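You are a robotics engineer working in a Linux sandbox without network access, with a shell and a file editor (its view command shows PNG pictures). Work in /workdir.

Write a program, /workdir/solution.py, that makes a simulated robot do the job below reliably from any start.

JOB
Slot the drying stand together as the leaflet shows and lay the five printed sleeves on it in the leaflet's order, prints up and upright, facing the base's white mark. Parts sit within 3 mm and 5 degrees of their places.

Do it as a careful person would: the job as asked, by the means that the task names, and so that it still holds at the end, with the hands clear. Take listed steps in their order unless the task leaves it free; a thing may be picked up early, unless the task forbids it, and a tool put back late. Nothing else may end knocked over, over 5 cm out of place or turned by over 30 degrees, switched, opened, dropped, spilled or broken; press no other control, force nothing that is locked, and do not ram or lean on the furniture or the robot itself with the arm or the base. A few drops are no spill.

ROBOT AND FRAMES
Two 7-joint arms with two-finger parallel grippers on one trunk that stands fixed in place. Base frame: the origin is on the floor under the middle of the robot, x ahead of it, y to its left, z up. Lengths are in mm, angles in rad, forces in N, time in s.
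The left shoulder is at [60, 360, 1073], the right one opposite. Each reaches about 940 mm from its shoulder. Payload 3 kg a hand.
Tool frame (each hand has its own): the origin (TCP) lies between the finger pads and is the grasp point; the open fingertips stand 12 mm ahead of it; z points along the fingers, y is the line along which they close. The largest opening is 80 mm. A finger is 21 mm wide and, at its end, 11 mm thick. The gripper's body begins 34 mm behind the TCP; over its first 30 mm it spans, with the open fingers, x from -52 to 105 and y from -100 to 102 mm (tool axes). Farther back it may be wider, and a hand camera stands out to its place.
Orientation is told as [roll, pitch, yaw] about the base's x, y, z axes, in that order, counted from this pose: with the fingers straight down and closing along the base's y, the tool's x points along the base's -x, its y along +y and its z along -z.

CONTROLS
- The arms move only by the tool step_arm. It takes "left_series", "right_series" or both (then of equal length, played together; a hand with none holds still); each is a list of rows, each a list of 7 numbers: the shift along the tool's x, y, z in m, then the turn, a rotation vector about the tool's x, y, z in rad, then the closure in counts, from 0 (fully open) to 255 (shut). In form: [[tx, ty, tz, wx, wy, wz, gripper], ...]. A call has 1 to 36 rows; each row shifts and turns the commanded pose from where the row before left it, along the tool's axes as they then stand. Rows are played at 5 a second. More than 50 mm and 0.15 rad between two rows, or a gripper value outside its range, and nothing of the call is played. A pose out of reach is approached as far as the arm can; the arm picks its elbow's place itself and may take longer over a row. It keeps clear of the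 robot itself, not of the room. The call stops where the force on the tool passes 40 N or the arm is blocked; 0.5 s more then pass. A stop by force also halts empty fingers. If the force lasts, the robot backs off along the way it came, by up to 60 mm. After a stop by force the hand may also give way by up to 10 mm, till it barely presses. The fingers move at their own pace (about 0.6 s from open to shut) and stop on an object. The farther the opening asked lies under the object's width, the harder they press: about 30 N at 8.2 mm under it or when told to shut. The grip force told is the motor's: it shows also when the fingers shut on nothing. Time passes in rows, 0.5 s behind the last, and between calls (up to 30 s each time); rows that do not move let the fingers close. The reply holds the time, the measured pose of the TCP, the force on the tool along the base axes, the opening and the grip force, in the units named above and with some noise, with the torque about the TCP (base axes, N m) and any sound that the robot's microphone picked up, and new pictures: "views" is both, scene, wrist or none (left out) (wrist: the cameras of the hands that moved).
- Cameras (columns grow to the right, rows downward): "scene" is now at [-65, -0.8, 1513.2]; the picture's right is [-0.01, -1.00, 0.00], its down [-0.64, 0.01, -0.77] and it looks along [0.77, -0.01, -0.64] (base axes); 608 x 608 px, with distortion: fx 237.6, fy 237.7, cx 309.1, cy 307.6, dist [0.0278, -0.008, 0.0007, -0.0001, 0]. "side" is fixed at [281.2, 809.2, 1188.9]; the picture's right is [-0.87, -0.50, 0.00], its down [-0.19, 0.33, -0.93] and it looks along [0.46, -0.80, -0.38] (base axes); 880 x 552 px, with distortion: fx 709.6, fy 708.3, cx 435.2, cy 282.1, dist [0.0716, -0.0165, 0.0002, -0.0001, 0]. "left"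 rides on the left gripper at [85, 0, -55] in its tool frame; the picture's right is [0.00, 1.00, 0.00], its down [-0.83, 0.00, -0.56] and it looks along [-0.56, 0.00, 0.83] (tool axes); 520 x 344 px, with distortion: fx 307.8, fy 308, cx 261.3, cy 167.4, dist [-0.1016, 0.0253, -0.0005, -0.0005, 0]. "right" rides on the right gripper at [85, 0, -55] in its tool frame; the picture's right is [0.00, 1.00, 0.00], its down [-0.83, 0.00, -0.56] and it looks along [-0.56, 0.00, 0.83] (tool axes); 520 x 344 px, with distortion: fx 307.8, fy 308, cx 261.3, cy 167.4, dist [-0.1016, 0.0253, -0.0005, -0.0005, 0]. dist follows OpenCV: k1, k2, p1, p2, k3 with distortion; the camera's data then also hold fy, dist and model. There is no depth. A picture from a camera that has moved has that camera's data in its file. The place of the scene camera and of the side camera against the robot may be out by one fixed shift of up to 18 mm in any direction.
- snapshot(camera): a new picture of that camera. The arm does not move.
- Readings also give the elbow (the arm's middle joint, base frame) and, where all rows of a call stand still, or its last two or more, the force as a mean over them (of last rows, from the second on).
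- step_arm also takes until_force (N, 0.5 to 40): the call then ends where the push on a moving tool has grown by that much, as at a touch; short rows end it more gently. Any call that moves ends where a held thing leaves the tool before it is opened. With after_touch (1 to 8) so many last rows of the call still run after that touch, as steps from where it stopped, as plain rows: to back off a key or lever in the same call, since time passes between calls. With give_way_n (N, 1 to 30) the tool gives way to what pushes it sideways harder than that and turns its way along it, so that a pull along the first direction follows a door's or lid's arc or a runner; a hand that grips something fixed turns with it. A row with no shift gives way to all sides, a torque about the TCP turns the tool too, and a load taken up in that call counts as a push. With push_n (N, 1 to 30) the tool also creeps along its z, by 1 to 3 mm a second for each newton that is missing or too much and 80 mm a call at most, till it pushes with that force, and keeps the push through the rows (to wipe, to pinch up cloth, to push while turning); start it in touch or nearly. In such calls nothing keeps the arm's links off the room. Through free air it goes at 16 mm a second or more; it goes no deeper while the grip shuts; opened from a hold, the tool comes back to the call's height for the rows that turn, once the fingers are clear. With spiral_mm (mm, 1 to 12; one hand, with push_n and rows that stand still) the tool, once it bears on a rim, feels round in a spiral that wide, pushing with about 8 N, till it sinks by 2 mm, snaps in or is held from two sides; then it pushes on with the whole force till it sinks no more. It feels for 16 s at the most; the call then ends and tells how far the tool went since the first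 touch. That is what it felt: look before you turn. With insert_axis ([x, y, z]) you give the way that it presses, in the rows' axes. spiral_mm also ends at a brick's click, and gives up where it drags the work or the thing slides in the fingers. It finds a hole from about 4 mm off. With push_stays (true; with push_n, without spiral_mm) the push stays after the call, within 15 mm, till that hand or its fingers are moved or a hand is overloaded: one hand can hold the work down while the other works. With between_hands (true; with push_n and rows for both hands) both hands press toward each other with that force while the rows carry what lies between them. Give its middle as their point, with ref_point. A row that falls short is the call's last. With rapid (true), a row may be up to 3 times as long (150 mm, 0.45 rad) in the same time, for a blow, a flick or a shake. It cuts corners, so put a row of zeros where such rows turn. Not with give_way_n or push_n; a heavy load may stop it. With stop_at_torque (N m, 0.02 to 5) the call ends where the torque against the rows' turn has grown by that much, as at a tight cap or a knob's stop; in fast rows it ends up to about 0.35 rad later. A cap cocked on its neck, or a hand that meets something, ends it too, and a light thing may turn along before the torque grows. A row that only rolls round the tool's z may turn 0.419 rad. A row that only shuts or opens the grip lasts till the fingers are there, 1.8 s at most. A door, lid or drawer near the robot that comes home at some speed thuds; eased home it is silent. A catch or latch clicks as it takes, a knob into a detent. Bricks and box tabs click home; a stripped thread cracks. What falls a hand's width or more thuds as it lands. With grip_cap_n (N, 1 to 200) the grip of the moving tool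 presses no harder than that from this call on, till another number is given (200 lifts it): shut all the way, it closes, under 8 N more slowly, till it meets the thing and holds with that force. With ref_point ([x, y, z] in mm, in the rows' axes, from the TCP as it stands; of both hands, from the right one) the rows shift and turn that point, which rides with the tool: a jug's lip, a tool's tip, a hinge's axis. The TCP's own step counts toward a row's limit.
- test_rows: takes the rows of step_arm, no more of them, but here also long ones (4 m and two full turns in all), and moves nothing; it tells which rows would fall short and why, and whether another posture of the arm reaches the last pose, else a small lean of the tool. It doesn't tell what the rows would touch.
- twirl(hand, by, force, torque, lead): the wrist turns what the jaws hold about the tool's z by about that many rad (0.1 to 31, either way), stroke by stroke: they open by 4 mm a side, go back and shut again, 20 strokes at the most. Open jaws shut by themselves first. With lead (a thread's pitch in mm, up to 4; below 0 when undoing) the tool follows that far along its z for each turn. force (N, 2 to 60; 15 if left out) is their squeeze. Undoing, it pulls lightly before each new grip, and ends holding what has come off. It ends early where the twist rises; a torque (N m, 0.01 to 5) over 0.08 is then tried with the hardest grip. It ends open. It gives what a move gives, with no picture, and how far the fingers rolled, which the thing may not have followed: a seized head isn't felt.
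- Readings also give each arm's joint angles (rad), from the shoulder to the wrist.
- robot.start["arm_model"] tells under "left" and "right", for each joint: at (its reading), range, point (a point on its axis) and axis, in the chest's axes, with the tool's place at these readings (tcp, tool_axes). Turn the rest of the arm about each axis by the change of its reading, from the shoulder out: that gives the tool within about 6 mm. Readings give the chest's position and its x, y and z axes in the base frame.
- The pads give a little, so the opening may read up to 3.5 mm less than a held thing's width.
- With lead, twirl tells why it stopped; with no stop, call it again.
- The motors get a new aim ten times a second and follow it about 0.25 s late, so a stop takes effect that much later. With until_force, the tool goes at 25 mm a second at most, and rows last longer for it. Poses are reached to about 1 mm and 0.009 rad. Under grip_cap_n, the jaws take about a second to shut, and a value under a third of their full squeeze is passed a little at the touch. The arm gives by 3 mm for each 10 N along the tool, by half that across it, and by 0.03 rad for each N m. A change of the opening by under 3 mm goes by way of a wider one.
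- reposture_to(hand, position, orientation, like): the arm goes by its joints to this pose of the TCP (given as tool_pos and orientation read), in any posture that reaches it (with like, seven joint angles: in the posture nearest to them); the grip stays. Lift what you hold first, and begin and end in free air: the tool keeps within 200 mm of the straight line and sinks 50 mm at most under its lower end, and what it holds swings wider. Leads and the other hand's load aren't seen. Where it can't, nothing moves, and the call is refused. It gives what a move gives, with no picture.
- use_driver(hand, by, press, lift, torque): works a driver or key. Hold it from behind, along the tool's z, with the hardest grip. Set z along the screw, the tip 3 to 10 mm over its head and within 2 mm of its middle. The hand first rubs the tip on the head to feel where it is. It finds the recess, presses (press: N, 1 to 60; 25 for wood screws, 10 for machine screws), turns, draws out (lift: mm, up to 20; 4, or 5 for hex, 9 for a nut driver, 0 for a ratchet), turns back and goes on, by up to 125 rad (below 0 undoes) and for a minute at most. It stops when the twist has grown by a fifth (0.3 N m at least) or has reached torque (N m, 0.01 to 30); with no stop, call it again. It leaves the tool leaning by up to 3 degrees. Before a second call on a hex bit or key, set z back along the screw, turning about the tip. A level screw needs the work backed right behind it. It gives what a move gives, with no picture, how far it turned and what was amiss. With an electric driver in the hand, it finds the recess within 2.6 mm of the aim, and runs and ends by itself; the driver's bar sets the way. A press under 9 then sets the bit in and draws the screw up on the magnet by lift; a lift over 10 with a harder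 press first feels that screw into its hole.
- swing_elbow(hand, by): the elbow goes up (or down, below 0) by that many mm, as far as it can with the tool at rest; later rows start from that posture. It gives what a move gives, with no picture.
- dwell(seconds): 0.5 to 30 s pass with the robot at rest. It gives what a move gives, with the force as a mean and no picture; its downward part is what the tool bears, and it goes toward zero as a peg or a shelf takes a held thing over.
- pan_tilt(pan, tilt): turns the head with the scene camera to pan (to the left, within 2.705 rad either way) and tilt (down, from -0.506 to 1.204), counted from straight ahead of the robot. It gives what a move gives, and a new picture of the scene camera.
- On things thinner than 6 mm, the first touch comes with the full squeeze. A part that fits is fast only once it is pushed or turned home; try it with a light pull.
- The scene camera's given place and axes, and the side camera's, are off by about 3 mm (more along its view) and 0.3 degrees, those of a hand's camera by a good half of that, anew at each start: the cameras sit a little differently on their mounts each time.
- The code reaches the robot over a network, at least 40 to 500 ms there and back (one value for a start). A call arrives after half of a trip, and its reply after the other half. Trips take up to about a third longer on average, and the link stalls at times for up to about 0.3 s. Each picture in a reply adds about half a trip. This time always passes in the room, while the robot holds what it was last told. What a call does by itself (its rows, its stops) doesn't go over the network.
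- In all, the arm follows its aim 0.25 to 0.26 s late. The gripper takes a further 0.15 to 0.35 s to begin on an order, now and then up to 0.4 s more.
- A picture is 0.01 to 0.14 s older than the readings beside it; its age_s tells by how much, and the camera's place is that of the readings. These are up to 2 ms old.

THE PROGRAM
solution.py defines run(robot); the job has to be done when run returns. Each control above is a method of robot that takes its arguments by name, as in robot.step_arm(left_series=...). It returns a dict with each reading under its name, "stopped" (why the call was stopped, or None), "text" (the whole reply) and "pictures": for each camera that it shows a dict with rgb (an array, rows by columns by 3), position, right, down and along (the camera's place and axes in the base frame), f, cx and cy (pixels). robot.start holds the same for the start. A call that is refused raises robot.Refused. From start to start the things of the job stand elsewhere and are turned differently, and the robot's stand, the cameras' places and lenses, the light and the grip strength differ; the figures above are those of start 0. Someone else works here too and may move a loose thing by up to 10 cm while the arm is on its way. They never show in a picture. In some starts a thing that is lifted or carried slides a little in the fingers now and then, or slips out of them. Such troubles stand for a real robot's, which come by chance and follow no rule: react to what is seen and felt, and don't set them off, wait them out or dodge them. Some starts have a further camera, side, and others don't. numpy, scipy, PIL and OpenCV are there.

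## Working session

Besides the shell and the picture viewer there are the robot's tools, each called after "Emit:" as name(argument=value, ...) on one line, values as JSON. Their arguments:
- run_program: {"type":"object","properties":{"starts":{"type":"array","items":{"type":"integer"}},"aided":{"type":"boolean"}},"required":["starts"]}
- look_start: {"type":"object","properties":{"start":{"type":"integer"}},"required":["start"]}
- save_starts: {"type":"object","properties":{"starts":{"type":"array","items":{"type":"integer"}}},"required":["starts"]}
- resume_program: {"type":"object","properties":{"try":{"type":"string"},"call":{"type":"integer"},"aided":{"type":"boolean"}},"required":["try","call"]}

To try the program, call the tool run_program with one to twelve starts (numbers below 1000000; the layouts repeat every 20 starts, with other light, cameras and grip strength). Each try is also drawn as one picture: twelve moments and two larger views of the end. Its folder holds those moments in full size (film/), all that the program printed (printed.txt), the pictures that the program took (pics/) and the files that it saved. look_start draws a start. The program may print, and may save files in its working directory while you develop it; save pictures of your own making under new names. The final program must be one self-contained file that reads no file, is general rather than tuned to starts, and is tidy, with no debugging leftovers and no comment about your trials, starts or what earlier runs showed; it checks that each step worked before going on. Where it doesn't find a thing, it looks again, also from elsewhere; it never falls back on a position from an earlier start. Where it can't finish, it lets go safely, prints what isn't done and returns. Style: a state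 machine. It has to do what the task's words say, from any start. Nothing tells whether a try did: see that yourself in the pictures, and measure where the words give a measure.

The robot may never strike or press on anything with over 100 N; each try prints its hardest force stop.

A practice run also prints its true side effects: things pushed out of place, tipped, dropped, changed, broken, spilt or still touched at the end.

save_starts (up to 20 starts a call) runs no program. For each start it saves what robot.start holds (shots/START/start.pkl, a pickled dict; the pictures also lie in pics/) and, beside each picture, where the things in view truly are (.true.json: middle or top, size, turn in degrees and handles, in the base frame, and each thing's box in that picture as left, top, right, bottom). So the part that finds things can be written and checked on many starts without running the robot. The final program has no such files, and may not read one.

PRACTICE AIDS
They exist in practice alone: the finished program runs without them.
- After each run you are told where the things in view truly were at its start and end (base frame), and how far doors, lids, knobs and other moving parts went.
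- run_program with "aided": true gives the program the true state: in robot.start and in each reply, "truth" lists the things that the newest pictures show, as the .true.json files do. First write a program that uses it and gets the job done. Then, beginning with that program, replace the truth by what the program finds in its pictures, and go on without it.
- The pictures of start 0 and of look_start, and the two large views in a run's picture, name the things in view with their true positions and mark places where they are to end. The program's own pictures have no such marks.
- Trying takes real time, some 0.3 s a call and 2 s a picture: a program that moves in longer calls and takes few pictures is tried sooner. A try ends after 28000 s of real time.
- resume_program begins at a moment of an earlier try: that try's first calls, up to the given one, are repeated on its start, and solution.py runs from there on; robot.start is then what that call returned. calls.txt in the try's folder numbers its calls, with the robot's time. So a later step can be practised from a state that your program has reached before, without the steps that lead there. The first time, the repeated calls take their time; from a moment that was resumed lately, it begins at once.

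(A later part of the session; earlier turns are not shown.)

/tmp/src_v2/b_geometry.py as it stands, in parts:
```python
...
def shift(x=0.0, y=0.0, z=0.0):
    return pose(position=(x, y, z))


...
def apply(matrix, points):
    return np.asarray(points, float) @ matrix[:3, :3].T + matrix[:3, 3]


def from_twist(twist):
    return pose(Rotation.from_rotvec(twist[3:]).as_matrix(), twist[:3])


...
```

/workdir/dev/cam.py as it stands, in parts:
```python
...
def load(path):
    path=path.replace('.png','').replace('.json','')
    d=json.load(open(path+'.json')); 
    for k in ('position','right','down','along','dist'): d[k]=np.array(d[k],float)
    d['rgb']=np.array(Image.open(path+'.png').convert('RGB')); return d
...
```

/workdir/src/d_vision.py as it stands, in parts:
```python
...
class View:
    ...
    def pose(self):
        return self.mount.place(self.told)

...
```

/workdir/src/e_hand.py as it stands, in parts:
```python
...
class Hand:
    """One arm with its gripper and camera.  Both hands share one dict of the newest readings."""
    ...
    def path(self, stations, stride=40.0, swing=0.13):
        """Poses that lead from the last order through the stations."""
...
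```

Emit:
run_program(starts=[20,21,23,25,28,30], aided=true)

```text
start 20: the program ran to its end; ended at 954 s after 495 calls; force stops 1, the hardest at 41 N; side effects: none; picture: runs/015_start20/film.png
truly, at the start (base frame, mm): stand base middle [730.0, -9.0, 753.0], turned -4.0 degrees; cross bearer middle [762.0, 274.0, 772.0], turned 0.0 degrees; cross bearer middle [762.0, 238.0, 772.0], turned 0.0 degrees; cross bearer middle [762.0, 202.0, 772.0], turned 0.0 degrees; toothed rail middle [762.0, 346.0, 776.0], turned 0.0 degrees; side guard middle [762.0, 418.0, 776.0], turned 0.0 degrees; toothed rail middle [762.0, 310.0, 776.0], turned 0.0 degrees; side guard middle [762.0, 382.0, 776.0], turned 0.0 degrees; orange printed sleeve middle [842.0, -330.0, 759.0], turned -93.0 degrees; green printed sleeve middle [639.0, -318.0, 759.0], turned -93.0 degrees; purple printed sleeve middle [910.0, -333.0, 759.0], turned -93.0 degrees; red printed sleeve middle [775.0, -326.0, 759.0], turned -93.0 degrees; blue printed sleeve middle [707.0, -322.0, 759.0], turned -93.0 degrees; green t-shirt middle [798.0, 638.0, 766.0]; sleeve board middle [775.0, -326.0, 749.0], turned -93.0 degrees
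truly, at the end (base frame, mm): stand base middle [663.0, -4.0, 752.0], turned -1.0 degrees; cross bearer middle [665.0, 95.0, 778.0], turned -1.0 degrees; cross bearer middle [663.0, -5.0, 778.0], turned -1.0 degrees; cross bearer middle [661.0, -105.0, 778.0], turned 179.0 degrees; toothed rail middle [732.0, -6.0, 802.0], turned 89.0 degrees; side guard middle [795.0, -7.0, 803.0], turned -91.0 degrees; toothed rail middle [592.0, -3.0, 800.0], turned 89.0 degrees; side guard middle [529.0, -2.0, 800.0], turned -91.0 degrees; orange printed sleeve middle [661.0, -101.0, 820.0], turned -1.0 degrees; green printed sleeve middle [661.0, -51.0, 820.0], turned -1.0 degrees; purple printed sleeve middle [663.0, -1.0, 820.0], turned -1.0 degrees; red printed sleeve middle [664.0, 49.0, 820.0], turned -1.0 degrees; blue printed sleeve middle [664.0, 99.0, 820.0], turned -1.0 degrees
draw: the right arm has not arrived: stopped in row 14 (right hand): the force on the tool passed its limit at 41 N (the readings are from after the stop); the commanded pose is now the measured one
all done

start 21: the program ran to its end; ended at 789 s after 463 calls; force stops 0; side effects: none; picture: runs/015_start21/film.png
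truly, at the start (base frame, mm): stand base middle [459.0, 39.0, 753.0], turned -91.0 degrees; cross bearer middle [462.0, 324.0, 772.0], turned 0.0 degrees; cross bearer middle [462.0, 288.0, 772.0], turned 0.0 degrees; cross bearer middle [462.0, 252.0, 772.0], turned 0.0 degrees; toothed rail middle [462.0, 396.0, 776.0], turned 0.0 degrees; side guard middle [462.0, 468.0, 776.0], turned 0.0 degrees; toothed rail middle [462.0, 360.0, 776.0], turned 0.0 degrees; side guard middle [462.0, 432.0, 776.0], turned 0.0 degrees; orange printed sleeve middle [528.0, -264.0, 759.0], turned -90.0 degrees; green printed sleeve middle [324.0, -263.0, 759.0], turned -90.0 degrees; purple printed sleeve middle [596.0, -264.0, 759.0], turned -90.0 degrees; red printed sleeve middle [460.0, -264.0, 759.0], turned -90.0 degrees; blue printed sleeve middle [392.0, -263.0, 759.0], turned -90.0 degrees; sleeve board middle [460.0, -264.0, 749.0], turned -90.0 degrees; slat board middle [462.0, 360.0, 749.0], turned -90.0 degrees; leaflet middle [798.0, 74.0, 873.0], turned -92.0 degrees
truly, at the end (base frame, mm): stand base middle [459.0, 39.0, 753.0], turned -91.0 degrees; cross bearer middle [359.0, 41.0, 779.0], turned -91.0 degrees; cross bearer middle [459.0, 39.0, 779.0], turned -91.0 degrees; cross bearer middle [559.0, 37.0, 779.0], turned -91.0 degrees; toothed rail middle [460.0, 108.0, 803.0], turned -1.0 degrees; side guard middle [461.0, 171.0, 803.0], turned -1.0 degrees; toothed rail middle [457.0, -31.0, 803.0], turned -1.0 degrees; side guard middle [456.0, -95.0, 803.0], turned 179.0 degrees; orange printed sleeve middle [362.0, 40.0, 821.0], turned -91.0 degrees; green printed sleeve middle [412.0, 38.0, 821.0], turned -91.0 degrees; purple printed sleeve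 middle [462.0, 37.0, 821.0], turned -91.0 degrees; red printed sleeve middle [512.0, 36.0, 821.0], turned -91.0 degrees; blue printed sleeve middle [562.0, 36.0, 821.0], turned -91.0 degrees; slat board middle [462.0, 360.0, 749.0], turned -90.0 degrees; sleeve board middle [460.0, -263.0, 749.0], turned -90.0 degrees
pick: the bearer has left the fingers
pick: the guard has left the fingers
all done

start 23: the program ran to its end; ended at 683 s after 446 calls; force stops 0; side effects: none; picture: runs/015_start23/film.png
truly, at the start (base frame, mm): stand base middle [598.0, -50.0, 753.0], turned -91.0 degrees; cross bearer middle [621.0, 224.0, 772.0], turned 0.0 degrees; cross bearer middle [621.0, 188.0, 772.0], turned 0.0 degrees; cross bearer middle [620.0, 152.0, 772.0], turned 0.0 degrees; toothed rail middle [621.0, 296.0, 776.0], turned 0.0 degrees; side guard middle [621.0, 368.0, 776.0], turned 0.0 degrees; toothed rail middle [621.0, 260.0, 776.0], turned 0.0 degrees; side guard middle [621.0, 332.0, 776.0], turned 0.0 degrees; orange printed sleeve middle [682.0, -378.0, 759.0], turned -87.0 degrees; green printed sleeve middle [478.0, -390.0, 759.0], turned -87.0 degrees; purple printed sleeve middle [750.0, -375.0, 759.0], turned -87.0 degrees; red printed sleeve middle [614.0, -382.0, 759.0], turned -87.0 degrees; blue printed sleeve middle [546.0, -386.0, 759.0], turned -87.0 degrees; sleeve board middle [614.0, -382.0, 749.0], turned -87.0 degrees; slat board middle [621.0, 260.0, 749.0], turned -90.0 degrees; leaflet middle [928.0, -23.0, 873.0], turned -92.0 degrees
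truly, at the end (base frame, mm): stand base middle [598.0, -50.0, 753.0], turned -91.0 degrees; cross bearer middle [498.0, -48.0, 779.0], turned -91.0 degrees; cross bearer middle [598.0, -50.0, 779.0], turned -91.0 degrees; cross bearer middle [698.0, -52.0, 779.0], turned -91.0 degrees; toothed rail middle [599.0, 20.0, 803.0], turned -1.0 degrees; side guard middle [599.0, 87.0, 807.0], turned 0.0 degrees; toothed rail middle [597.0, -120.0, 803.0], turned -1.0 degrees; side guard middle [597.0, -183.0, 803.0], turned -1.0 degrees; orange printed sleeve middle [682.0, -378.0, 759.0], turned -87.0 degrees; green printed sleeve middle [478.0, -390.0, 759.0], turned -87.0 degrees; purple printed sleeve middle [750.0, -375.0, 759.0], turned -87.0 degrees; red printed sleeve middle [614.0, -382.0, 759.0], turned -87.0 degrees; blue printed sleeve middle [546.0, -386.0, 759.0], turned -87.0 degrees; sleeve board middle [614.0, -382.0, 749.0], turned -87.0 degrees
carry: the guard has left the fingers
plan: the guard cannot be taken to its place
plan: the guard cannot be taken to its place
plan: the guard cannot be taken to its place
plan: the guard cannot be taken to its place
plan: the guard cannot be taken to its place
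plan: the guard cannot be taken to its place
plan: the guard cannot be taken to its place
plan: the guard cannot be taken to its place
plan: the guard cannot be taken to its place
plan: the guard cannot be taken to its place
not done: guard, blue, red, purple, green, orange

start 25: the program ran to its end; ended at 728 s after 438 calls; force stops 0; side effects: none; picture: runs/015_start25/film.png
truly, at the start (base frame, mm): stand base middle [486.0, 113.0, 753.0], turned -90.0 degrees; cross bearer middle [462.0, 374.0, 772.0], turned 0.0 degrees; cross bearer middle [462.0, 338.0, 772.0], turned 0.0 degrees; cross bearer middle [462.0, 302.0, 772.0], turned 0.0 degrees; toothed rail middle [462.0, 446.0, 776.0], turned 0.0 degrees; side guard middle [462.0, 518.0, 776.0], turned 0.0 degrees; toothed rail middle [462.0, 410.0, 776.0], turned 0.0 degrees; side guard middle [462.0, 482.0, 776.0], turned 0.0 degrees; orange printed sleeve middle [537.0, -220.0, 759.0], turned -88.0 degrees; green printed sleeve middle [333.0, -228.0, 759.0], turned -88.0 degrees; purple printed sleeve middle [605.0, -218.0, 759.0], turned -88.0 degrees; red printed sleeve middle [469.0, -223.0, 759.0], turned -88.0 degrees; blue printed sleeve middle [401.0, -226.0, 759.0], turned -88.0 degrees; sleeve board middle [469.0, -223.0, 749.0], turned -88.0 degrees; slat board middle [462.0, 410.0, 749.0], turned -90.0 degrees; leaflet middle [788.0, 82.0, 873.0], turned -90.0 degrees
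truly, at the end (base frame, mm): stand base middle [486.0, 113.0, 753.0], turned -90.0 degrees; cross bearer middle [386.0, 112.0, 779.0], turned -90.0 degrees; cross bearer middle [486.0, 112.0, 779.0], turned -90.0 degrees; cross bearer middle [586.0, 113.0, 779.0], turned -90.0 degrees; toothed rail middle [486.0, 182.0, 803.0], turned 0.0 degrees; side guard middle [485.0, 245.0, 803.0], turned 0.0 degrees; toothed rail middle [487.0, 42.0, 803.0], turned 0.0 degrees; side guard middle [488.0, -21.0, 803.0], turned 0.0 degrees; orange printed sleeve middle [390.0, 112.0, 821.0], turned -90.0 degrees; green printed sleeve middle [440.0, 112.0, 821.0], turned -90.0 degrees; purple printed sleeve middle [490.0, 112.0, 821.0], turned -90.0 degrees; red printed sleeve middle [540.0, 112.0, 821.0], turned -90.0 degrees; blue printed sleeve middle [590.0, 112.0, 821.0], turned -90.0 degrees; slat board middle [462.0, 411.0, 749.0], turned -90.0 degrees; sleeve board middle [469.0, -223.0, 749.0], turned -88.0 degrees
carry: the right arm has not arrived: stopped in row 8 (right hand): the arm was blocked (forearm on something outside); the commanded pose is now the measured one
recover: the right arm has not arrived: stopped in row 3 (right hand): the arm was blocked (forearm on something outside); the commanded pose is now the measured one
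review: the right arm has not arrived: stopped in row 5 (right hand): the arm was blocked; the commanded pose is now the measured one
all done

start 28: the program ran to its end; ended at 679 s after 402 calls; force stops 0; side effects: none; picture: runs/015_start28/film.png
truly, at the start (base frame, mm): stand base middle [564.0, -60.0, 753.0], turned -93.0 degrees; cross bearer middle [562.0, 224.0, 772.0], turned 0.0 degrees; cross bearer middle [562.0, 188.0, 772.0], turned 0.0 degrees; cross bearer middle [562.0, 152.0, 772.0], turned 0.0 degrees; toothed rail middle [562.0, 296.0, 776.0], turned 0.0 degrees; side guard middle [562.0, 368.0, 776.0], turned 0.0 degrees; toothed rail middle [562.0, 260.0, 776.0], turned 0.0 degrees; side guard middle [562.0, 332.0, 776.0], turned 0.0 degrees; orange printed sleeve middle [654.0, -372.0, 759.0], turned -92.0 degrees; green printed sleeve middle [451.0, -364.0, 759.0], turned -92.0 degrees; purple printed sleeve middle [722.0, -374.0, 759.0], turned -92.0 degrees; red printed sleeve middle [587.0, -369.0, 759.0], turned -92.0 degrees; blue printed sleeve middle [519.0, -366.0, 759.0], turned -92.0 degrees; slat board middle [562.0, 260.0, 749.0], turned -90.0 degrees; sleeve board middle [587.0, -369.0, 749.0], turned -92.0 degrees; leaflet middle [913.0, -23.0, 873.0], turned -90.0 degrees
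truly, at the end (base frame, mm): stand base middle [564.0, -60.0, 753.0], turned -93.0 degrees; cross bearer middle [464.0, -55.0, 779.0], turned -93.0 degrees; cross bearer middle [564.0, -60.0, 779.0], turned -93.0 degrees; cross bearer middle [664.0, -64.0, 779.0], turned -92.0 degrees; toothed rail middle [567.0, 10.0, 803.0], turned -2.0 degrees; side guard middle [570.0, 73.0, 803.0], turned -2.0 degrees; toothed rail middle [561.0, -130.0, 803.0], turned -2.0 degrees; side guard middle [558.0, -192.0, 803.0], turned -2.0 degrees; orange printed sleeve middle [467.0, -54.0, 821.0], turned -92.0 degrees; green printed sleeve middle [517.0, -58.0, 821.0], turned -92.0 degrees; purple printed sleeve middle [567.0, -61.0, 821.0], turned -92.0 degrees; red printed sleeve middle [617.0, -64.0, 821.0], turned -92.0 degrees; blue printed sleeve middle [667.0, -66.0, 821.0], turned -92.0 degrees; sleeve board middle [587.0, -369.0, 749.0], turned -92.0 degrees; slat board middle [562.0, 260.0, 749.0], turned -90.0 degrees
all done

start 30: the program ran to its end; ended at 364 s after 202 calls; force stops 0; side effects: none; picture: runs/015_start30/film.png
truly, at the start (base frame, mm): stand base middle [595.0, 147.0, 753.0], turned -92.0 degrees; cross bearer middle [603.0, 422.0, 772.0], turned -1.0 degrees; cross bearer middle [602.0, 386.0, 772.0], turned -1.0 degrees; cross bearer middle [602.0, 350.0, 772.0], turned -1.0 degrees; toothed rail middle [604.0, 494.0, 776.0], turned -1.0 degrees; side guard middle [605.0, 566.0, 776.0], turned -1.0 degrees; toothed rail middle [603.0, 458.0, 776.0], turned -1.0 degrees; side guard middle [605.0, 530.0, 776.0], turned -1.0 degrees; orange printed sleeve middle [702.0, -182.0, 759.0], turned -95.0 degrees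; green printed sleeve middle [499.0, -162.0, 759.0], turned -95.0 degrees; purple printed sleeve middle [769.0, -188.0, 759.0], turned -95.0 degrees; red printed sleeve middle [634.0, -175.0, 759.0], turned -95.0 degrees; blue printed sleeve middle [566.0, -169.0, 759.0], turned -95.0 degrees; slat board middle [603.0, 458.0, 749.0], turned -91.0 degrees; sleeve board middle [634.0, -175.0, 749.0], turned -95.0 degrees
truly, at the end (base frame, mm): stand base middle [595.0, 147.0, 753.0], turned -92.0 degrees; cross bearer middle [603.0, 422.0, 772.0], turned -1.0 degrees; cross bearer middle [602.0, 386.0, 772.0], turned -1.0 degrees; cross bearer middle [602.0, 350.0, 772.0], turned -1.0 degrees; toothed rail middle [604.0, 494.0, 776.0], turned -1.0 degrees; side guard middle [605.0, 566.0, 776.0], turned -1.0 degrees; toothed rail middle [603.0, 458.0, 776.0], turned -1.0 degrees; side guard middle [605.0, 530.0, 776.0], turned -1.0 degrees; orange printed sleeve middle [702.0, -182.0, 759.0], turned -95.0 degrees; green printed sleeve middle [499.0, -162.0, 759.0], turned -95.0 degrees; purple printed sleeve middle [769.0, -188.0, 759.0], turned -95.0 degrees; red printed sleeve middle [634.0, -175.0, 759.0], turned -95.0 degrees; blue printed sleeve middle [566.0, -169.0, 759.0], turned -95.0 degrees; slat board middle [603.0, 458.0, 749.0], turned -91.0 degrees
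read: the right arm has not arrived: stopped in row 16 (right hand): the arm was blocked; the commanded pose is now the measured one
recover: the right arm has not arrived: stopped in row 4 (right hand): the arm was blocked (forearm on something outside); the commanded pose is now the measured one
survey: the right arm has not arrived: stopped in row 3 (right hand): the arm was blocked; the commanded pose is now the measured one
survey: the right arm has not arrived: stopped in row 2 (right hand): the arm was blocked; the commanded pose is now the measured one
read: the right arm has not arrived: stopped in row 16 (right hand): the arm was blocked; the commanded pose is now the measured one
survey: the right arm has not arrived: stopped in row 3 (right hand): the arm was blocked (forearm on something outside); the commanded pose is now the measured one
read: the right arm has not arrived: stopped in row 17 (right hand): the arm was blocked (forearm on something outside); the commanded pose is now the measured one
survey: the right arm has not arrived: stopped in row 3 (right hand): the arm was blocked; the commanded pose is now the measured one
calibrate: the right arm has not arrived: stopped in row 2 (right hand): the arm was blocked; the commanded pose is now the measured one
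calibrate: the right arm has not arrived: stopped in row 2 (right hand): the arm was blocked; the commanded pose is now the measured one
read: the right arm has not arrived: stopped in row 16 (right hand): the arm was blocked; the commanded pose is now the measured one
survey: the right arm has not arrived: stopped in row 3 (right hand): the arm was blocked; the commanded pose is now the measured one
not done: everything
```

```bash
cd /workdir; L=runs/015_start30/log.txt; awk '/^READ/{f=1} f' $L | cut -c1-250 | head -24; echo ...; grep -h swing $L | head -8; echo; L=runs/015_start25/log.txt; grep -B9 -A9 -m1 "SETBACK" $L | cut -c1-250; grep -B8 -A1 "SETBACK" $L | tail -10| cut -c1-250; grep -c swing runs/015*/log.txt
```

```text
READ  call=30 t=58.8 wall=78
     ELBOW right [-56.9, -450.9, 1364.2]
     #31 right n=17 to [ 320. -380. 1080.] err [ 50.5 102.4 -30.2] [ 0.27  2.51 -4.53] F[ 0.7 -0.7  0.1] open 80.1 g0.0  stopped in row 16 (right hand): the arm was blocked; the commanded pose is now the measured one  
   SETBACK the right arm has not arrived: stopped in row 16 (right hand): the arm was blocked; the commanded pose is now the measured one
RECOVER  call=31 t=64.6 wall=82
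     #32 left n=3 to [ 320.9  380.6 1079.1] err [ 1.4 -0.7  0.5] [0.17 0.29 0.23] F[0.8 0.1 0.6] open 79.6 g0.1    
     #33 right n=3 to [ 370.5 -277.6 1049.8] err [ 0.3 -0.7  0.2] [-0.   -0.06 -0.17] F[ 0.  -0.9  0.8] open 80.1 g0.1    
     #34 right n=4 to [ 372.  -277.8 1084.8] err [ -1.   -0.7 -15.8] [-0.28  0.08 -0.16] F[-0.4 -0.1 -0.1] open 80.1 g0.1  stopped in row 4 (right hand): the arm was blocked (forearm on something outside); the commanded pose is now the measured one  
   SETBACK the right arm has not arrived: stopped in row 4 (right hand): the arm was blocked (forearm on something outside); the commanded pose is now the measured one
RECOVER  call=34 t=70.1 wall=87
     #35 left n=3 to [ 320.9  380.6 1079.1] err [ 1.2 -1.1  0.5] [0.17 0.29 0.23] F[ 0.1 -0.1  0.4] open 79.6 g0.1    
     #36 right n=3 to [ 371.  -278.5 1069. ] err [-0.1  0.1  0.1] [0. 0. 0.] F[ 0.1 -0.3  0.1] open 80.1 g0.0    
     #37 right n=4 to [ 372.6 -278.6 1104. ] err [ 0.8 -0.1 -1.5] [ 0.11 -0.01 -0.01] F[ 1.3 -0.5  0. ] open 80.1 g0.1    
SURVEY  call=37 t=74.6 wall=91
     #38 right n=3 to [ 320. -380. 1080.] err [39.1 71.7 15.9] [-0.23  1.9  -3.6 ] F[-0.5  0.4 -0.1] open 80.1 g0.0  stopped in row 3 (right hand): the arm was blocked; the commanded pose is now the measured one  
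   SETBACK the right arm has not arrived: stopped in row 3 (right hand): the arm was blocked; the commanded pose is now the measured one
RECOVER  call=38 t=75.7 wall=91
     #39 left n=3 to [ 320.9  380.6 1079.1] err [ 1.7 -1.6  0.7] [0.17 0.17 0.11] F[-0.2 -1.   0.8] open 79.6 g0.0    
     #40 right n=3 to [ 359.1 -308.3 1095.9] err [0.2 0.5 0.1] [ 0.  0. -0.] F[0.  0.1 1. ] open 80.1 g0.0    
     #41 right n=4 to [ 360.3 -308.2 1130.9] err [ 0.3  1.  -0.5] [0.   0.   0.11] F[-0.4  0.8 -0.2] open 80.1 g0.0    
SURVEY  call=41 t=80.9 wall=95
     #42 right n=3 to [ 320. -380. 1080.] err [36.6 66.1 44.3] [-0.23  2.01 -3.32] F[-0.3 -0.1  0. ] open 80.1 g0.1  stopped in row 2 (right hand): the arm was blocked; the commanded pose is now the measured one  
   SETBACK the right arm has not arrived: stopped in row 2 (right hand): the arm was blocked; the commanded pose is now the measured one
RECOVER  call=42 t=82.7 wall=96
...
     swing [ 247.4 -231.6 1306.9] [228.5, -215.6, 1313.8] [ 199. -190. 1315.] [-0.33 -0.06 -0.12|0.00 0.11 -0.00] 41.7
     swing [ 308.4 -296.1 1276.9] [276.0, -253.9, 1293.4] [ 259. -227. 1295.] [-1.12 -0.02 0.11|0.02 -0.11 0.11] 50.5
     swing [-156.4 -438.4 1301.5] [-162.7, -411.6, 1307.2] [-160. -343. 1314.] [0.20 -0.90 -0.10|0.11 -0.00 0.00] 88.9
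     swing [ 295.5 -276.7 1284.5] [283.6, -259.5, 1293.7] [ 261. -227. 1294.] [-0.14 -0.04 0.33|-0.07 0.00 0.23] 132.6
     swing [-159.3 -431.9 1303.8] [-162.7, -404.1, 1310.5] [-158. -344. 1315.] [0.00 0.00 -0.10|0.23 0.11 0.11] 158.7
     swing [-161.7  404.2 1316.3] [-161.6, 403.7, 1313.1] [-157.  343. 1316.] [-0.10 -0.20 -0.20|-0.11 0.17 -0.17] 188.3
     swing [ 295.5 -279.8 1286.3] [285.9, -264.4, 1289.0] [ 260. -227. 1294.] [0.10 0.02 -0.02|0.02 0.00 0.11] 203.2
     swing [-158.9  421.9 1306.5] [-160.0, 378.4, 1313.3] [-158.  345. 1316.] [-0.40 -0.70 -0.40|-0.23 0.29 -0.17] 258.7

     NEW 111 cross bearer [462.0, 375.0, 796.0] 0.0 0
     #111 left n=4 to [461.9 374.5 810.5] err [ 0.7  0.4 -0.7] [-0.02 -0.05  0.07] F[-0.2  0.  -1.2] open 8.5 g26.6    
CARRY bearer call=111 t=214.2 wall=289
     NEW 112 cross bearer [419.0, 226.0, 856.0] -51.0 0
     #112 left n=10 to [418.9 224.  869.7] err [ 0.5  1.1 -0.4] [-0.07 -0.19  0.2 ] F[-0.8 -0.1 -0.8] open 8.5 g27.3    
     NEW 113 cross bearer [386.0, 112.0, 814.0] -89.0 0
     #113 left n=7 to [386.4 111.  833.9] err [-0.4  0.9 -0.1] [-0.12  0.29 -0.06] F[-0.4  0.3 -1.1] open 8.5 g26.9    
     ELBOW right [-93.2, -507.3, 1318.3]
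     #115 right n=12 to [306.4 -56.1 957.6] err [   9.7 -165.1   60. ] [ -7.87   8.69 -27.84] F[ 0.8  0.7 -0.3] open 80.1 g0.1  stopped in row 8 (right hand): the arm was blocked (forearm on something outside); the commanded pose is now the measured 
   SETBACK the right arm has not arrived: stopped in row 8 (right hand): the arm was blocked (forearm on something outside); the commanded pose is now the measured one
RECOVER bearer call=115 t=221.6 wall=298
     #116 right n=3 to [ 316.1 -221.2 1017.6] err [ 0.  -0.1  0.3] [ 0.   -0.   -0.06] F[ 0.6 -0.5  0.4] open 80.1 g0.0    
     #117 right n=4 to [ 310.5 -224.  1052. ] err [  2.7   1.6 -27. ] [-0.41  0.17  0.06] F[0.3 0.2 0.4] open 80.1 g0.0  stopped in row 3 (right hand): the arm was blocked (forearm on something outside); the commanded pose is now the measured one  
   SETBACK the right arm has not arrived: stopped in row 3 (right hand): the arm was blocked (forearm on something outside); the commanded pose is now the measured one
RECOVER bearer call=117 t=225.0 wall=301
     #118 right n=3 to [ 313.2 -222.4 1025. ] err [-0.1  0.2  0.2] [ 0.15 -0.05 -0.09] F[0.4 0.6 0. ] open 80.1 g0.1    
     #119 right n=4 to [ 307.7 -225.  1059.5] err [-0.1  0.2  1.3] [ 0.05 -0.1  -0.11] F[-0.1 -0.3  0.5] open 80.1 g0.1    
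     NEW 120 cross bearer [384.0, 112.0, 844.0] -89.0 0
     #120 left n=3 to [386.  111.9 863.8] err [-2.  -0.3  0.6] [0.   0.   0.06] F[-0.2 -1.  -1.4] open 8.5 g26.9    
     best_fit orange 2 [('(390.5,112.2,820.0|-89.4,30.9)', 0.94), ('(388.5,112.6,822.3|-89.4,19.3)', 0.52)]
   check orange [-0.73 0.26 0.34|0.88 -0.02 -0.04] 0.94
CHOOSE orange call=402 t=692.9 wall=872
CHOOSE  call=402 t=692.9 wall=872
REVIEW  call=402 t=692.9 wall=872
     #403 right n=10 to [ 344.8 -183.5 1020.6] err [-0.7 -1.1  1.3] [ 0.13 -0.13 -0.  ] F[ 0.9  0.9 -0.3] open 79.8 g0.1    
     swing [  13.8 -495.2 1366.5] [-5.8, -470.3, 1373.5] [ -33. -434. 1377.] [0.40 -0.24 -0.27|0.17 0.10 -0.13] 697.2
     #404 right n=7 to [ 320. -380. 1080.] err [ 12.5  99.6 -32.4] [-3.93 -0.9  19.18] F[ 0.4 -0.1 -0.2] open 79.8 g0.1  stopped in row 5 (right hand): the arm was blocked; the commanded pose is now the measured one  
   SETBACK the right arm has not arrived: stopped in row 5 (right hand): the arm was blocked; the commanded pose is now the measured one
RECOVER  call=404 t=699.9 wall=878
runs/015_start20/log.txt:12
runs/015_start21/log.txt:24
runs/015_start23/log.txt:6
runs/015_start25/log.txt:18
runs/015_start28/log.txt:15
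runs/015_start30/log.txt:10
```

```bash
cd /workdir && L=runs/015_start20/log.txt; grep -A22 "^DRAW" $L | grep -v best_fit | cut -c1-230 | tail -75
```

```text
DRAW rail call=150 t=290.3 wall=376
   draw 20 right bearer (730.8,-9.9,755.5|-3.7,0.0) [ 0.   0.  37.5]
     #151 left n=9 to [ 466.7  222.5 1014.4] err [-1.2 -0.7 -1.6] [-0.06  0.12  0.02] F[-0.5  0.9 -0.4] open 79.7 g0.1    
     #152 left n=6 to [ 320.  380. 1080.] err [-1.7  0.1  2.8] [ 0.11 -0.11  0.  ] F[-0.4 -0.4 -0.4] open 79.7 g0.0    
     #153 right n=13 to [730.8  -9.9 873. ] err [0.9 0.2 0.6] [ 0.11 -0.01  0.07] F[ 0.  -0.9  1. ] open 15.4 g0.0    
     #154 right n=1 to [731.7  -9.7 873.6] err [-0.2  0.2 -1. ] [-0.11  0.01  0.  ] F[-0.2 -0.6  0.1] open 15.4 g0.1    
   stand (730.7,-9.9,767.0|-3.6,0.0) 0.7
     #155 right n=4 to [730.7  -9.9 819. ] err [0.6 1.8 0.3] [ 0.    0.   -0.01] F[-0.8 -0.4 -0.5] open 15.4 g0.1    
     #156 right n=1 to [730.7  -9.9 819. ] err [-0.  -0.8 -0.3] [ 0.    0.   -0.01] F[ 0.4 -0.1  1.3] open 15.4 g0.1    
     #157 right n=9 to [730.7  -9.9 793. ] err [-1.1 -1.6 -0.6] [ 0.    0.   -0.01] F[ 0.1 -0.5 -0.7] open 15.4 g0.0 {'until_force': 5}   
     #158 right n=3 to [730.3 -10.6 792.7] err [-1.2  0.3 -0.2] [ 0.17 -0.01 -0.01] F[ 0.3  1.1 -0.3] open 8.5 g26.0    
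     NEW 159 stand base [716.0, -12.0, 753.0] -4.0 0
     NEW 159 cross bearer [722.0, 88.0, 779.0] -4.0 0
     NEW 159 cross bearer [715.0, -12.0, 782.0] -4.0 1
     NEW 159 cross bearer [709.0, -112.0, 779.0] 176.0 0
     NEW 159 toothed rail [645.0, -8.0, 804.0] 86.0 1
     #159 right n=4 to [710.3 -10.6 792.7] err [ 3.5 -1.5  2.3] [ 0.02 -0.63 -0.12] F[ 9.4 -1.5 -0.2] open 8.5 g26.2    
     NEW 160 cross bearer [715.0, -12.0, 779.0] -4.0 0
     #160 right n=3 to [711.4 -11.1 793.5] err [ 2.5 -1.   1.4] [ 0.02 -0.31 -0.08] F[-0.1  0.2 -0.6] open 19.3 g0.1    
     #161 right n=4 to [711.3 -11.1 823.5] err [-1.   0.1 -0.5] [-0.01  0.21  0.43] F[ 0.6 -0.6 -0.1] open 19.3 g0.1    
     #162 right n=9 to [643.4 -46.1 980.9] err [-0.7 -1.1 -1.5] [-0.03  0.29 -0.1 ] F[-0.6 -0.4 -0.1] open 79.9 g0.1    
     #163 right n=1 to [642.7 -47.2 979.4] err [-0.2  0.2  0.8] [ 0.05 -0.1  -0.11] F[ 0.  -0.4 -0.1] open 79.9 g0.1    
--
DRAW guard call=217 t=411.2 wall=526
   draw 70 left bearer (717.1,-11.7,755.7|-3.8,0.0) [ 0.   0.  37.5]
     #218 right n=10 to [ 320. -380. 1080.] err [-2.1 -0.2 -0.9] [ 0.11 -0.   -0.17] F[-0.4  1.   0.1] open 79.9 g0.0    
     #219 left n=8 to [659.8  -7.3 927.7] err [ 0.3 -1.3  1.5] [0.02 0.2  0.5 ] F[ 1.  -0.1 -0.8] open 15.4 g0.0    
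     #220 left n=8 to [717.1 -11.7 873.2] err [ 0.4  0.6 -0.8] [ 0.    0.   -0.64] F[-0.6  0.4  0.2] open 15.4 g0.1    
     #221 left n=1 to [717.5 -11.1 872.4] err [ 0.   0.1 -0.2] [-0.01 -0.11 -0.  ] F[ 0.2 -0.6 -0.8] open 15.4 g0.0    
   stand (716.9,-11.7,767.2|-3.8,0.0) 0.89
     #222 left n=4 to [716.9 -11.7 819.2] err [-0.6 -0.9 -0.5] [0.   0.   0.32] F[-0.7 -0.3  0.2] open 15.4 g0.0    
     #223 left n=1 to [716.9 -11.7 819.2] err [0.4 0.3 0.8] [ 0.    0.   -0.19] F[-0.5 -0.3  0.7] open 15.4 g0.1    
     #224 left n=9 to [716.9 -11.7 793.2] err [ 1.2 -0.9  1.7] [ 0.    0.   -0.19] F[-0.2 -0.6  0.6] open 15.4 g0.1 {'until_force': 5}   
     #225 left n=3 to [717.4 -12.1 794. ] err [ 0.7 -0.1  0.9] [ 0.    0.   -0.11] F[-0.2  1.9  0.4] open 8.4 g26.6    
     NEW 226 stand base [649.0, -10.0, 752.0] -3.0 1
     NEW 226 cross bearer [654.0, 90.0, 778.0] -3.0 1
     NEW 226 cross bearer [648.0, -10.0, 778.0] -3.0 1
     NEW 226 cross bearer [644.0, -110.0, 778.0] 177.0 1
     NEW 226 toothed rail [718.0, -14.0, 803.0] 87.0 1
     NEW 226 toothed rail [578.0, -6.0, 800.0] 87.0 1
     NEW 226 side guard [515.0, -3.0, 800.0] -93.0 1
     #226 left n=14 to [647.4 -12.1 794. ] err [ 2.1  2.1 -0.5] [-0.15 -0.51  0.41] F[ 6.2 -1.9  1. ] open 8.4 g26.0    
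     #227 left n=3 to [649.5 -10.  793.5] err [ 0.1  0.  -0.2] [0.01 0.11 0.17] F[-0.4  0.2  0. ] open 19.5 g0.1    
     #228 left n=4 to [649.2  -9.9 823.5] err [-1.6 -0.6  0.5] [-0.03  0.4  -0.4 ] F[ 0.2 -0.2  0.1] open 19.5 g0.0    
     #229 left n=17 to [ 320.  380. 1080.] err [ 2.2 -1.5  3.7] [ 0.17 -0.   -0.29] F[0.  0.  0.5] open 19.5 g0.1    
--
DRAW blue call=260 t=495.3 wall=612
   draw -90.0 right bearer (648.8,-10.4,755.7|-2.8,0.0) [ 0.   0.  37.5]
     #261 left n=10 to [ 522.4  220.1 1013.2] err [-0.6  1.7 -1.7] [-0.04 -0.33  0.28] F[-0.1 -0.1  0.5] open 79.7 g0.2    
     #262 left n=7 to [ 320.  380. 1080.] err [ 1.2 -0.3  2.3] [-0.   -0.29 -0.11] F[-0.2  0.3 -0.7] open 79.7 g0.1    
     #263 right n=13 to [648.8 -10.4 873.2] err [ 0.1 -0.8  0.2] [-0.01 -0.11  0.26] F[0.6 0.  1. ] open 15.2 g0.1    
     #264 right n=1 to [648.9 -11.2 873.4] err [-0.1 -0.3 -0.3] [-0.  0. -0.] F[ 0.  -0.3  0.6] open 15.2 g0.1    
   stand (648.5,-10.2,767.2|-2.9,0.0) 0.56
     #265 right n=4 to [648.5 -10.2 819.2] err [-1.3 -0.  -1. ] [-0.   -0.06 -0.05] F[ 0.3 -0.5  0.9] open 15.2 g0.1    
     #266 right n=1 to [648.5 -10.2 819.2] err [ 0.8 -0.2 -0.1] [-0.01 -0.11  0.06] F[-0.1  0.4  0.9] open 15.2 g0.1    
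     #267 right n=9 to [648.5 -10.2 793.2] err [ 0.9 -0.8  0.3] [-0.01 -0.11  0.06] F[ 0.4 -0.5 -0.6] open 15.2 g0.1 {'until_force': 5}   
     #268 right n=3 to [648.9 -10.5 793.4] err [0.4 0.  0.2] [-0.   -0.06  0.04] F[-0.2  2.4  0.2] open 8.4 g26.0    
     NEW 269 stand base [663.0, -4.0, 752.0] -1.0 1
     NEW 269 cross bearer [665.0, 95.0, 778.0] -1.0 1
     NEW 269 cross bearer [663.0, -5.0, 778.0] -1.0 1
     NEW 269 cross bearer [661.0, -105.0, 778.0] 179.0 1
     NEW 269 toothed rail [733.0, -6.0, 802.0] 89.0 0
     NEW 269 side guard [795.0, -7.0, 803.0] -91.0 1
     NEW 269 toothed rail [592.0, -4.0, 801.0] 89.0 1
     NEW 269 side guard [529.0, -2.0, 800.0] -91.0 1
     #269 right n=18 to [738.9 -10.5 793.4] err [-42.5   4.5  -1.8] [ 1.13 -0.51  1.82] F[-3.2  1.8  2.5] open 8.4 g26.0  stopped in row 14 (right hand): the force on the tool passed its limit at 41 N (the readings are from after 
   SETBACK the right arm has not arrived: stopped in row 14 (right hand): the force on the tool passed its limit at 41 N (the readings are from after the stop); the commanded pose is now the measured one
RECOVER blue call=269 t=517.9 wall=639
```

```bash
cd /workdir && cat > /tmp/k.py <<'EOF'
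import sys; sys.path.insert(0,'dev')
from dv import *
L,M,C=pickle.load(open('runs/014_start27/joints.pkl','rb'))
def chain(m,q):
    move=shift(*C); A=[];P=[]
    for a,z,p,ax in zip(q,m['at'],np.array(m['point']),np.array(m['axis'])):
        A.append(move[:3,:3]@ax); P.append(apply(move,p)); move=move@shift(*p)@from_twist(np.r_[0,0,0,(a-z)*ax])@shift(*-p)
    T=move@pose(np.array(m['tool_axes']).T,m['tcp']); A=np.array(A);P=np.array(P)
    return T,np.vstack([np.cross(A,T[:3,3]-P).T,A.T]),P[3]
st=pickle.load(open('shots/7/start.pkl','rb')); H={n:Hand(None,n,st) for n in('left','right')}
for a,b in zip(L,L[1:]):
    if not b[0].startswith('whole') or a[1]!=b[1]: continue
    h=H[b[1]]; m=M[b[1]]; h.aim=a[2]; q=a[3].copy()
    for g in h.path([b[2]])[1:]:
        for _ in range(2):
            T,J,e=chain(m,q); q=q+np.linalg.pinv(J)@np.r_[g[:3,3]-T[:3,3],Rotation.from_matrix(g[:3,:3]@T[:3,:3].T).as_rotvec()]
    print(b[1][0],b[0],(q-b[3]).round(2),chain(m,q)[2].round(),b[4].round(), (chain(m,b[3])[0][:3,3]-b[2][:3,3]).round(1))
EOF
python3 /tmp/k.py
```

```text
l whole0 [ 0. -0. -0. -0. -0.  0.  0.] [  53.  414. 1395.] [  56.  414. 1398.] [-0.2 -0.1 -0.2]
l whole1 [-0.  0.  0. -0.  0.  0. -0.] [  52.  388. 1398.] [  52.  389. 1396.] [-0.5  0.1 -0.5]
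l whole2 [ 0.01 -0.01 -0.01 -0.   -0.01  0.01  0.01] [  54.  508. 1364.] [  54.  505. 1367.] [ 0.  -0.3  0.1]
l whole3 [ 0.01 -0.   -0.01 -0.   -0.01 -0.    0.01] [  51.  413. 1395.] [  49.  412. 1396.] [-0.3 -0.2 -0. ]
l whole4 [-0.01  0.    0.01 -0.    0.01 -0.   -0.01] [ -39.  448. 1371.] [ -41.  449. 1369.] [-0.1 -0.3  0.1]
l whole5 [ 0.07  0.   -0.08  0.   -0.07 -0.    0.05] [ -70.  392. 1371.] [ -74.  379. 1368.] [0.2 0.1 0. ]
l whole6 [ 0.26 -0.13 -0.3  -0.03 -0.27  0.13  0.2 ] [   3.  563. 1322.] [ -27.  498. 1359.] [-0.2 -0.3  0.2]
l whole7 [-0.32  0.01  0.35  0.02  0.2  -0.07 -0.16] [ -25.  397. 1386.] [   8.  446. 1382.] [-0.3 -0.3 -0.4]
l whole8 [ 0.01 -0.   -0.01 -0.   -0.    0.    0.  ] [  19.  418. 1392.] [  19.  415. 1392.] [ 0.   0.4 -0.2]
l whole9 [-0.01 -0.    0.01 -0.   -0.01  0.    0.  ] [ 199.  244. 1345.] [ 197.  243. 1345.] [-0.5  0.2 -1.1]
l whole10 [ 0.   -0.   -0.01 -0.    0.    0.   -0.  ] [ 184.  219. 1340.] [ 184.  220. 1340.] [-0.8 -0.5 -1. ]
l whole11 [-0.  0. -0. -0.  0.  0. -0.] [ 212.  258. 1343.] [ 212.  258. 1343.] [-0.  -0.8  0.4]
l whole12 [ 0.01  0.   -0.01 -0.    0.02  0.   -0.01] [ 226.  285. 1344.] [ 226.  287. 1344.] [-0.3 -0.1 -0.4]
l whole13 [ 0.01 -0.   -0.02 -0.   -0.01  0.    0.01] [  53.  441. 1389.] [  55.  438. 1391.] [ 0.1 -0.9  0.3]
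r whole0 [ 0. -0. -0.  0.  0.  0. -0.] [  55. -420. 1394.] [  55. -419. 1393.] [ 0.1 -0.1 -0.3]
r whole1 [ 0. -0. -0. -0. -0.  0.  0.] [  56. -393. 1398.] [  56. -392. 1394.] [-0.1 -0.4 -0.2]
r whole2 [ 0. -0. -0. -0. -0.  0.  0.] [  58. -521. 1357.] [  58. -523. 1360.] [-0.1  0.1 -0.1]
r whole3 [ 0.  0. -0. -0. -0.  0.  0.] [  57. -419. 1394.] [  58. -416. 1393.] [ 0.1 -0.6  0.1]
r whole4 [-0.  0.  0. -0. -0.  0. -0.] [ -39. -462. 1367.] [ -37. -463. 1370.] [0.1 0.5 0.2]
r whole5 [ 0.01  0.   -0.02  0.   -0.02 -0.    0.01] [ -58. -402. 1375.] [ -56. -398. 1376.] [-0.3  0.4  0.2]
r whole6 [ 0.01 -0.   -0.01 -0.   -0.01  0.    0.  ] [  21. -583. 1308.] [  18. -580. 1311.] [-0.4 -0.2 -0.4]
r whole7 [ 0.  0.  0. -0.  0. -0.  0.] [  26. -468. 1379.] [  26. -470. 1379.] [-0.  -0.6  0.1]
r whole8 [-0.  0.  0.  0. -0. -0.  0.] [  33. -437. 1389.] [  33. -438. 1389.] [-0.2  0.   0.1]
r whole9 [ 0.01  0.   -0.01 -0.    0.01  0.   -0.  ] [ 192. -228. 1341.] [ 192. -232. 1340.] [ 0.  -0.3 -0. ]
r whole10 [-0.01 -0.    0.01  0.   -0.01  0.    0.  ] [ 171. -203. 1337.] [ 170. -203. 1334.] [ 0.3  0.  -0. ]
r whole11 [ 0.03  0.   -0.04 -0.    0.01 -0.   -0.01] [ 203. -245. 1343.] [ 206. -248. 1346.] [-0.5  0.  -0.1]
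r whole12 [-0.03 -0.01  0.03  0.   -0.03 -0.01  0.02] [ 224. -271. 1341.] [ 223. -268. 1338.] [ 0.1 -0.1  0. ]
r whole13 [ 0.04 -0.02 -0.04 -0.   -0.03  0.01  0.02] [  57. -474. 1379.] [  56. -468. 1381.] [ 0.1 -0.2  0.5]
```

```bash
cd /workdir && L=runs/015_start23/log.txt; grep -B14 -A28 -m1 "SETBACK" $L | cut -c1-230; ls runs/015_start23/*seek*
```

```text
PICK guard call=216 t=378.7 wall=495
     #217 left n=16 to [621.6 367.1 854. ] err [ 1.9 -0.9  4.1] [ 0.02 -0.17 -0.27] F[0.2 0.8 0. ] open 14.8 g0.1    
     #218 left n=1 to [623.5 366.2 858.1] err [-0.3 -0.3 -0.5] [0.   0.11 0.  ] F[-0.2  0.2  0.2] open 14.8 g0.1    
     best_fit guard 1 [('(621.8,368.1,748.1|-0.1,0.5)', 0.91)]
   pick guard (621.8,368.1,748.1|-0.1,0.5) 0.91
     #219 left n=3 to [621.9 367.5 820.1] err [-1.4 -0.1  0.4] [ 0.03 -0.02  0.37] F[-0.2  1.2 -0.4] open 14.8 g0.0    
     #220 left n=1 to [621.9 367.5 820.1] err [-0.6 -0.2 -1.2] [ 0.03 -0.02 -0.26] F[ 0.1 -0.5  0.3] open 14.8 g0.1    
     #221 left n=1 to [621.9 367.5 820.1] err [-0.5 -0.1 -0.1] [ 0.03 -0.02 -0.26] F[-0.5  0.2 -0.9] open 14.8 g0.0    
     #222 left n=9 to [621.9 367.7 794.1] err [ 0.3  0.9 -0.9] [ 0.03 -0.02 -0.26] F[1. 0. 1.] open 14.8 g0.1 {'until_force': 5}   
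     #223 left n=3 to [622.  368.1 793.7] err [ 0.2  0.1 -0.8] [-0.21 -0.01 -0.04] F[ 0.4 -2.1  0.6] open 8.9 g21.0    
     #224 left n=4 to [622.  368.1 818.7] err [ 0.3  0.9 -1.8] [ 0.02 -0.01 -0.04] F[ 0.   0.7 -0.3] open 8.7 g21.2    
CARRY guard call=224 t=391.8 wall=509
     NEW 225 side guard [599.0, 71.0, 807.0] -1.0 90
     #225 left n=12 to [599.6  82.7 877.7] err [ 1.2  3.9 -1.3] [ 0.12  0.11 -0.16] F[-0.1  0.2 -0.9] open 0.0 g16.8  stopped in row 12 (left hand): the held thing left the tool; the commanded pose is now the measured one  
   SETBACK the guard has left the fingers
RECOVER guard call=225 t=395.4 wall=515
     #226 left n=3 to [600.8  86.6 876.4] err [0.1 0.1 0. ] [-0. -0.  0.] F[0.5 0.9 0. ] open 5.8 g0.1    
     #227 left n=4 to [600.9  86.5 911.4] err [ 0.4 -0.4  1.7] [0. 0. 0.] F[ 0.5 -0.1 -0.5] open 5.8 g0.0    
     #228 right n=3 to [ 321.7 -379.8 1081. ] err [0.  0.3 0. ] [-0.06  0.11  0.23] F[-0.4 -0.3 -0.1] open 79.9 g0.0    
CHOOSE guard call=228 t=399.9 wall=518
FIND guard call=228 t=399.9 wall=518
     #229 left n=5 to [ 534.9  203.3 1004.4] err [ 0.  -0.3 -3. ] [-0.31 -0.22 -0.12] F[ 0.5 -0.6 -0.1] open 80.1 g0.0    
     #230 left n=1 to [ 534.9  203.  1001.4] err [ 0.  -0.5 -0.2] [ 0.04  0.11 -0.  ] F[0.6 0.6 0.3] open 80.1 g0.0    
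     #231 left n=8 to [ 579.5  255.5 1013.2] err [-0.2  2.5  3. ] [0.57 0.39 0.16] F[-0.3 -0.4 -0.4] open 80.1 g0.0    
     #232 left n=1 to [ 579.3  258.  1016.2] err [ 0.  -0.3 -0.1] [-0.02  0.05  0.18] F[0.8 0.4 0.4] open 80.1 g0.1    
     #233 left n=8 to [ 559.5  196.4 1014.7] err [ 0.  -2.9 -0.4] [-0.15 -0.38  0.07] F[0.4 0.  1. ] open 80.1 g0.0    
     #234 left n=8 to [ 539.7  134.8 1013.2] err [ 0.8  1.8 -0.1] [ 0.06  0.22 -0.05] F[-0.6 -0.7  0.4] open 80.1 g0.1    
     #235 left n=1 to [ 540.5  136.6 1013.1] err [0.  0.1 0.1] [-0.13 -0.01 -0.16] F[ 0.  -0.3 -1.1] open 80.1 g0.1    
     #236 left n=11 to [ 597.   182.9 1066.1] err [ 0.   0.5 -0.3] [-0.26 -0.12  0.18] F[ 0.   0.3 -0.6] open 80.1 g0.0    
     #237 left n=1 to [ 597.   183.4 1065.8] err [0.  0.2 0.2] [-0.   -0.    0.06] F[-0.4  0.5 -0.5] open 80.1 g0.0    
     best_fit stand 1 [('(598.8,-50.5,766.9|-90.6,0.0)', 0.66)]
   stand (598.8,-50.5,766.9|-90.6,0.0) 0.66
     best_fit guard 12 [('(600.2,99.3,807.6|179.4,90.0)', 0.89), ('(600.2,99.3,807.6|-0.6,90.0)', 0.89), ('(600.2,99.3,807.6|179.4,90.0)', 0.89)]
   sought guard (600.2,99.3,807.6|179.4,90.0) 0.89
   truth sought side guard [599.0, 71.0, 807.0] -1.0 90 mine [599.9  71.3 807.6] (600.2,99.3,807.6|179.4,90.0)
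CHOOSE guard call=237 t=414.8 wall=546
PLAN guard call=237 t=414.8 wall=546
     #238 left n=9 to [ 320.  380. 1080.] err [ 3.1 -0.3  2.7] [ 0.    0.23 -0.17] F[0.4 0.7 0.2] open 80.1 g0.1    
SHOVE guard call=239 t=445.8 wall=577
   shove right guard [ 0.3 30.  -0. ] (599.9,71.3,824.6|-141.4,180.0)
     #240 right n=16 to [599.9  71.3 849.6] err [-2.9  1.5  1.4] [ 0.16 -0.02  0.05] F[0.3 0.3 0.8] open 0.0 g15.9    
     #241 right n=13 to [599.9  71.3 812.6] err [ 0.   0.8 11.4] [ 0.16 -0.02  0.05] F[-0.4  0.8  0.3] open 0.0 g16.1 {'until_force': 3} stopped in row 10 (right hand): the force on the tool changed by as much as was asked; the co
     NEW 242 side guard [600.0, 86.0, 807.0] -1.0 90
runs/015_start23/d0237_seek.jpg
runs/015_start23/d0237_seek.pkl
runs/015_start23/d0252_seek.jpg
runs/015_start23/d0252_seek.pkl
```

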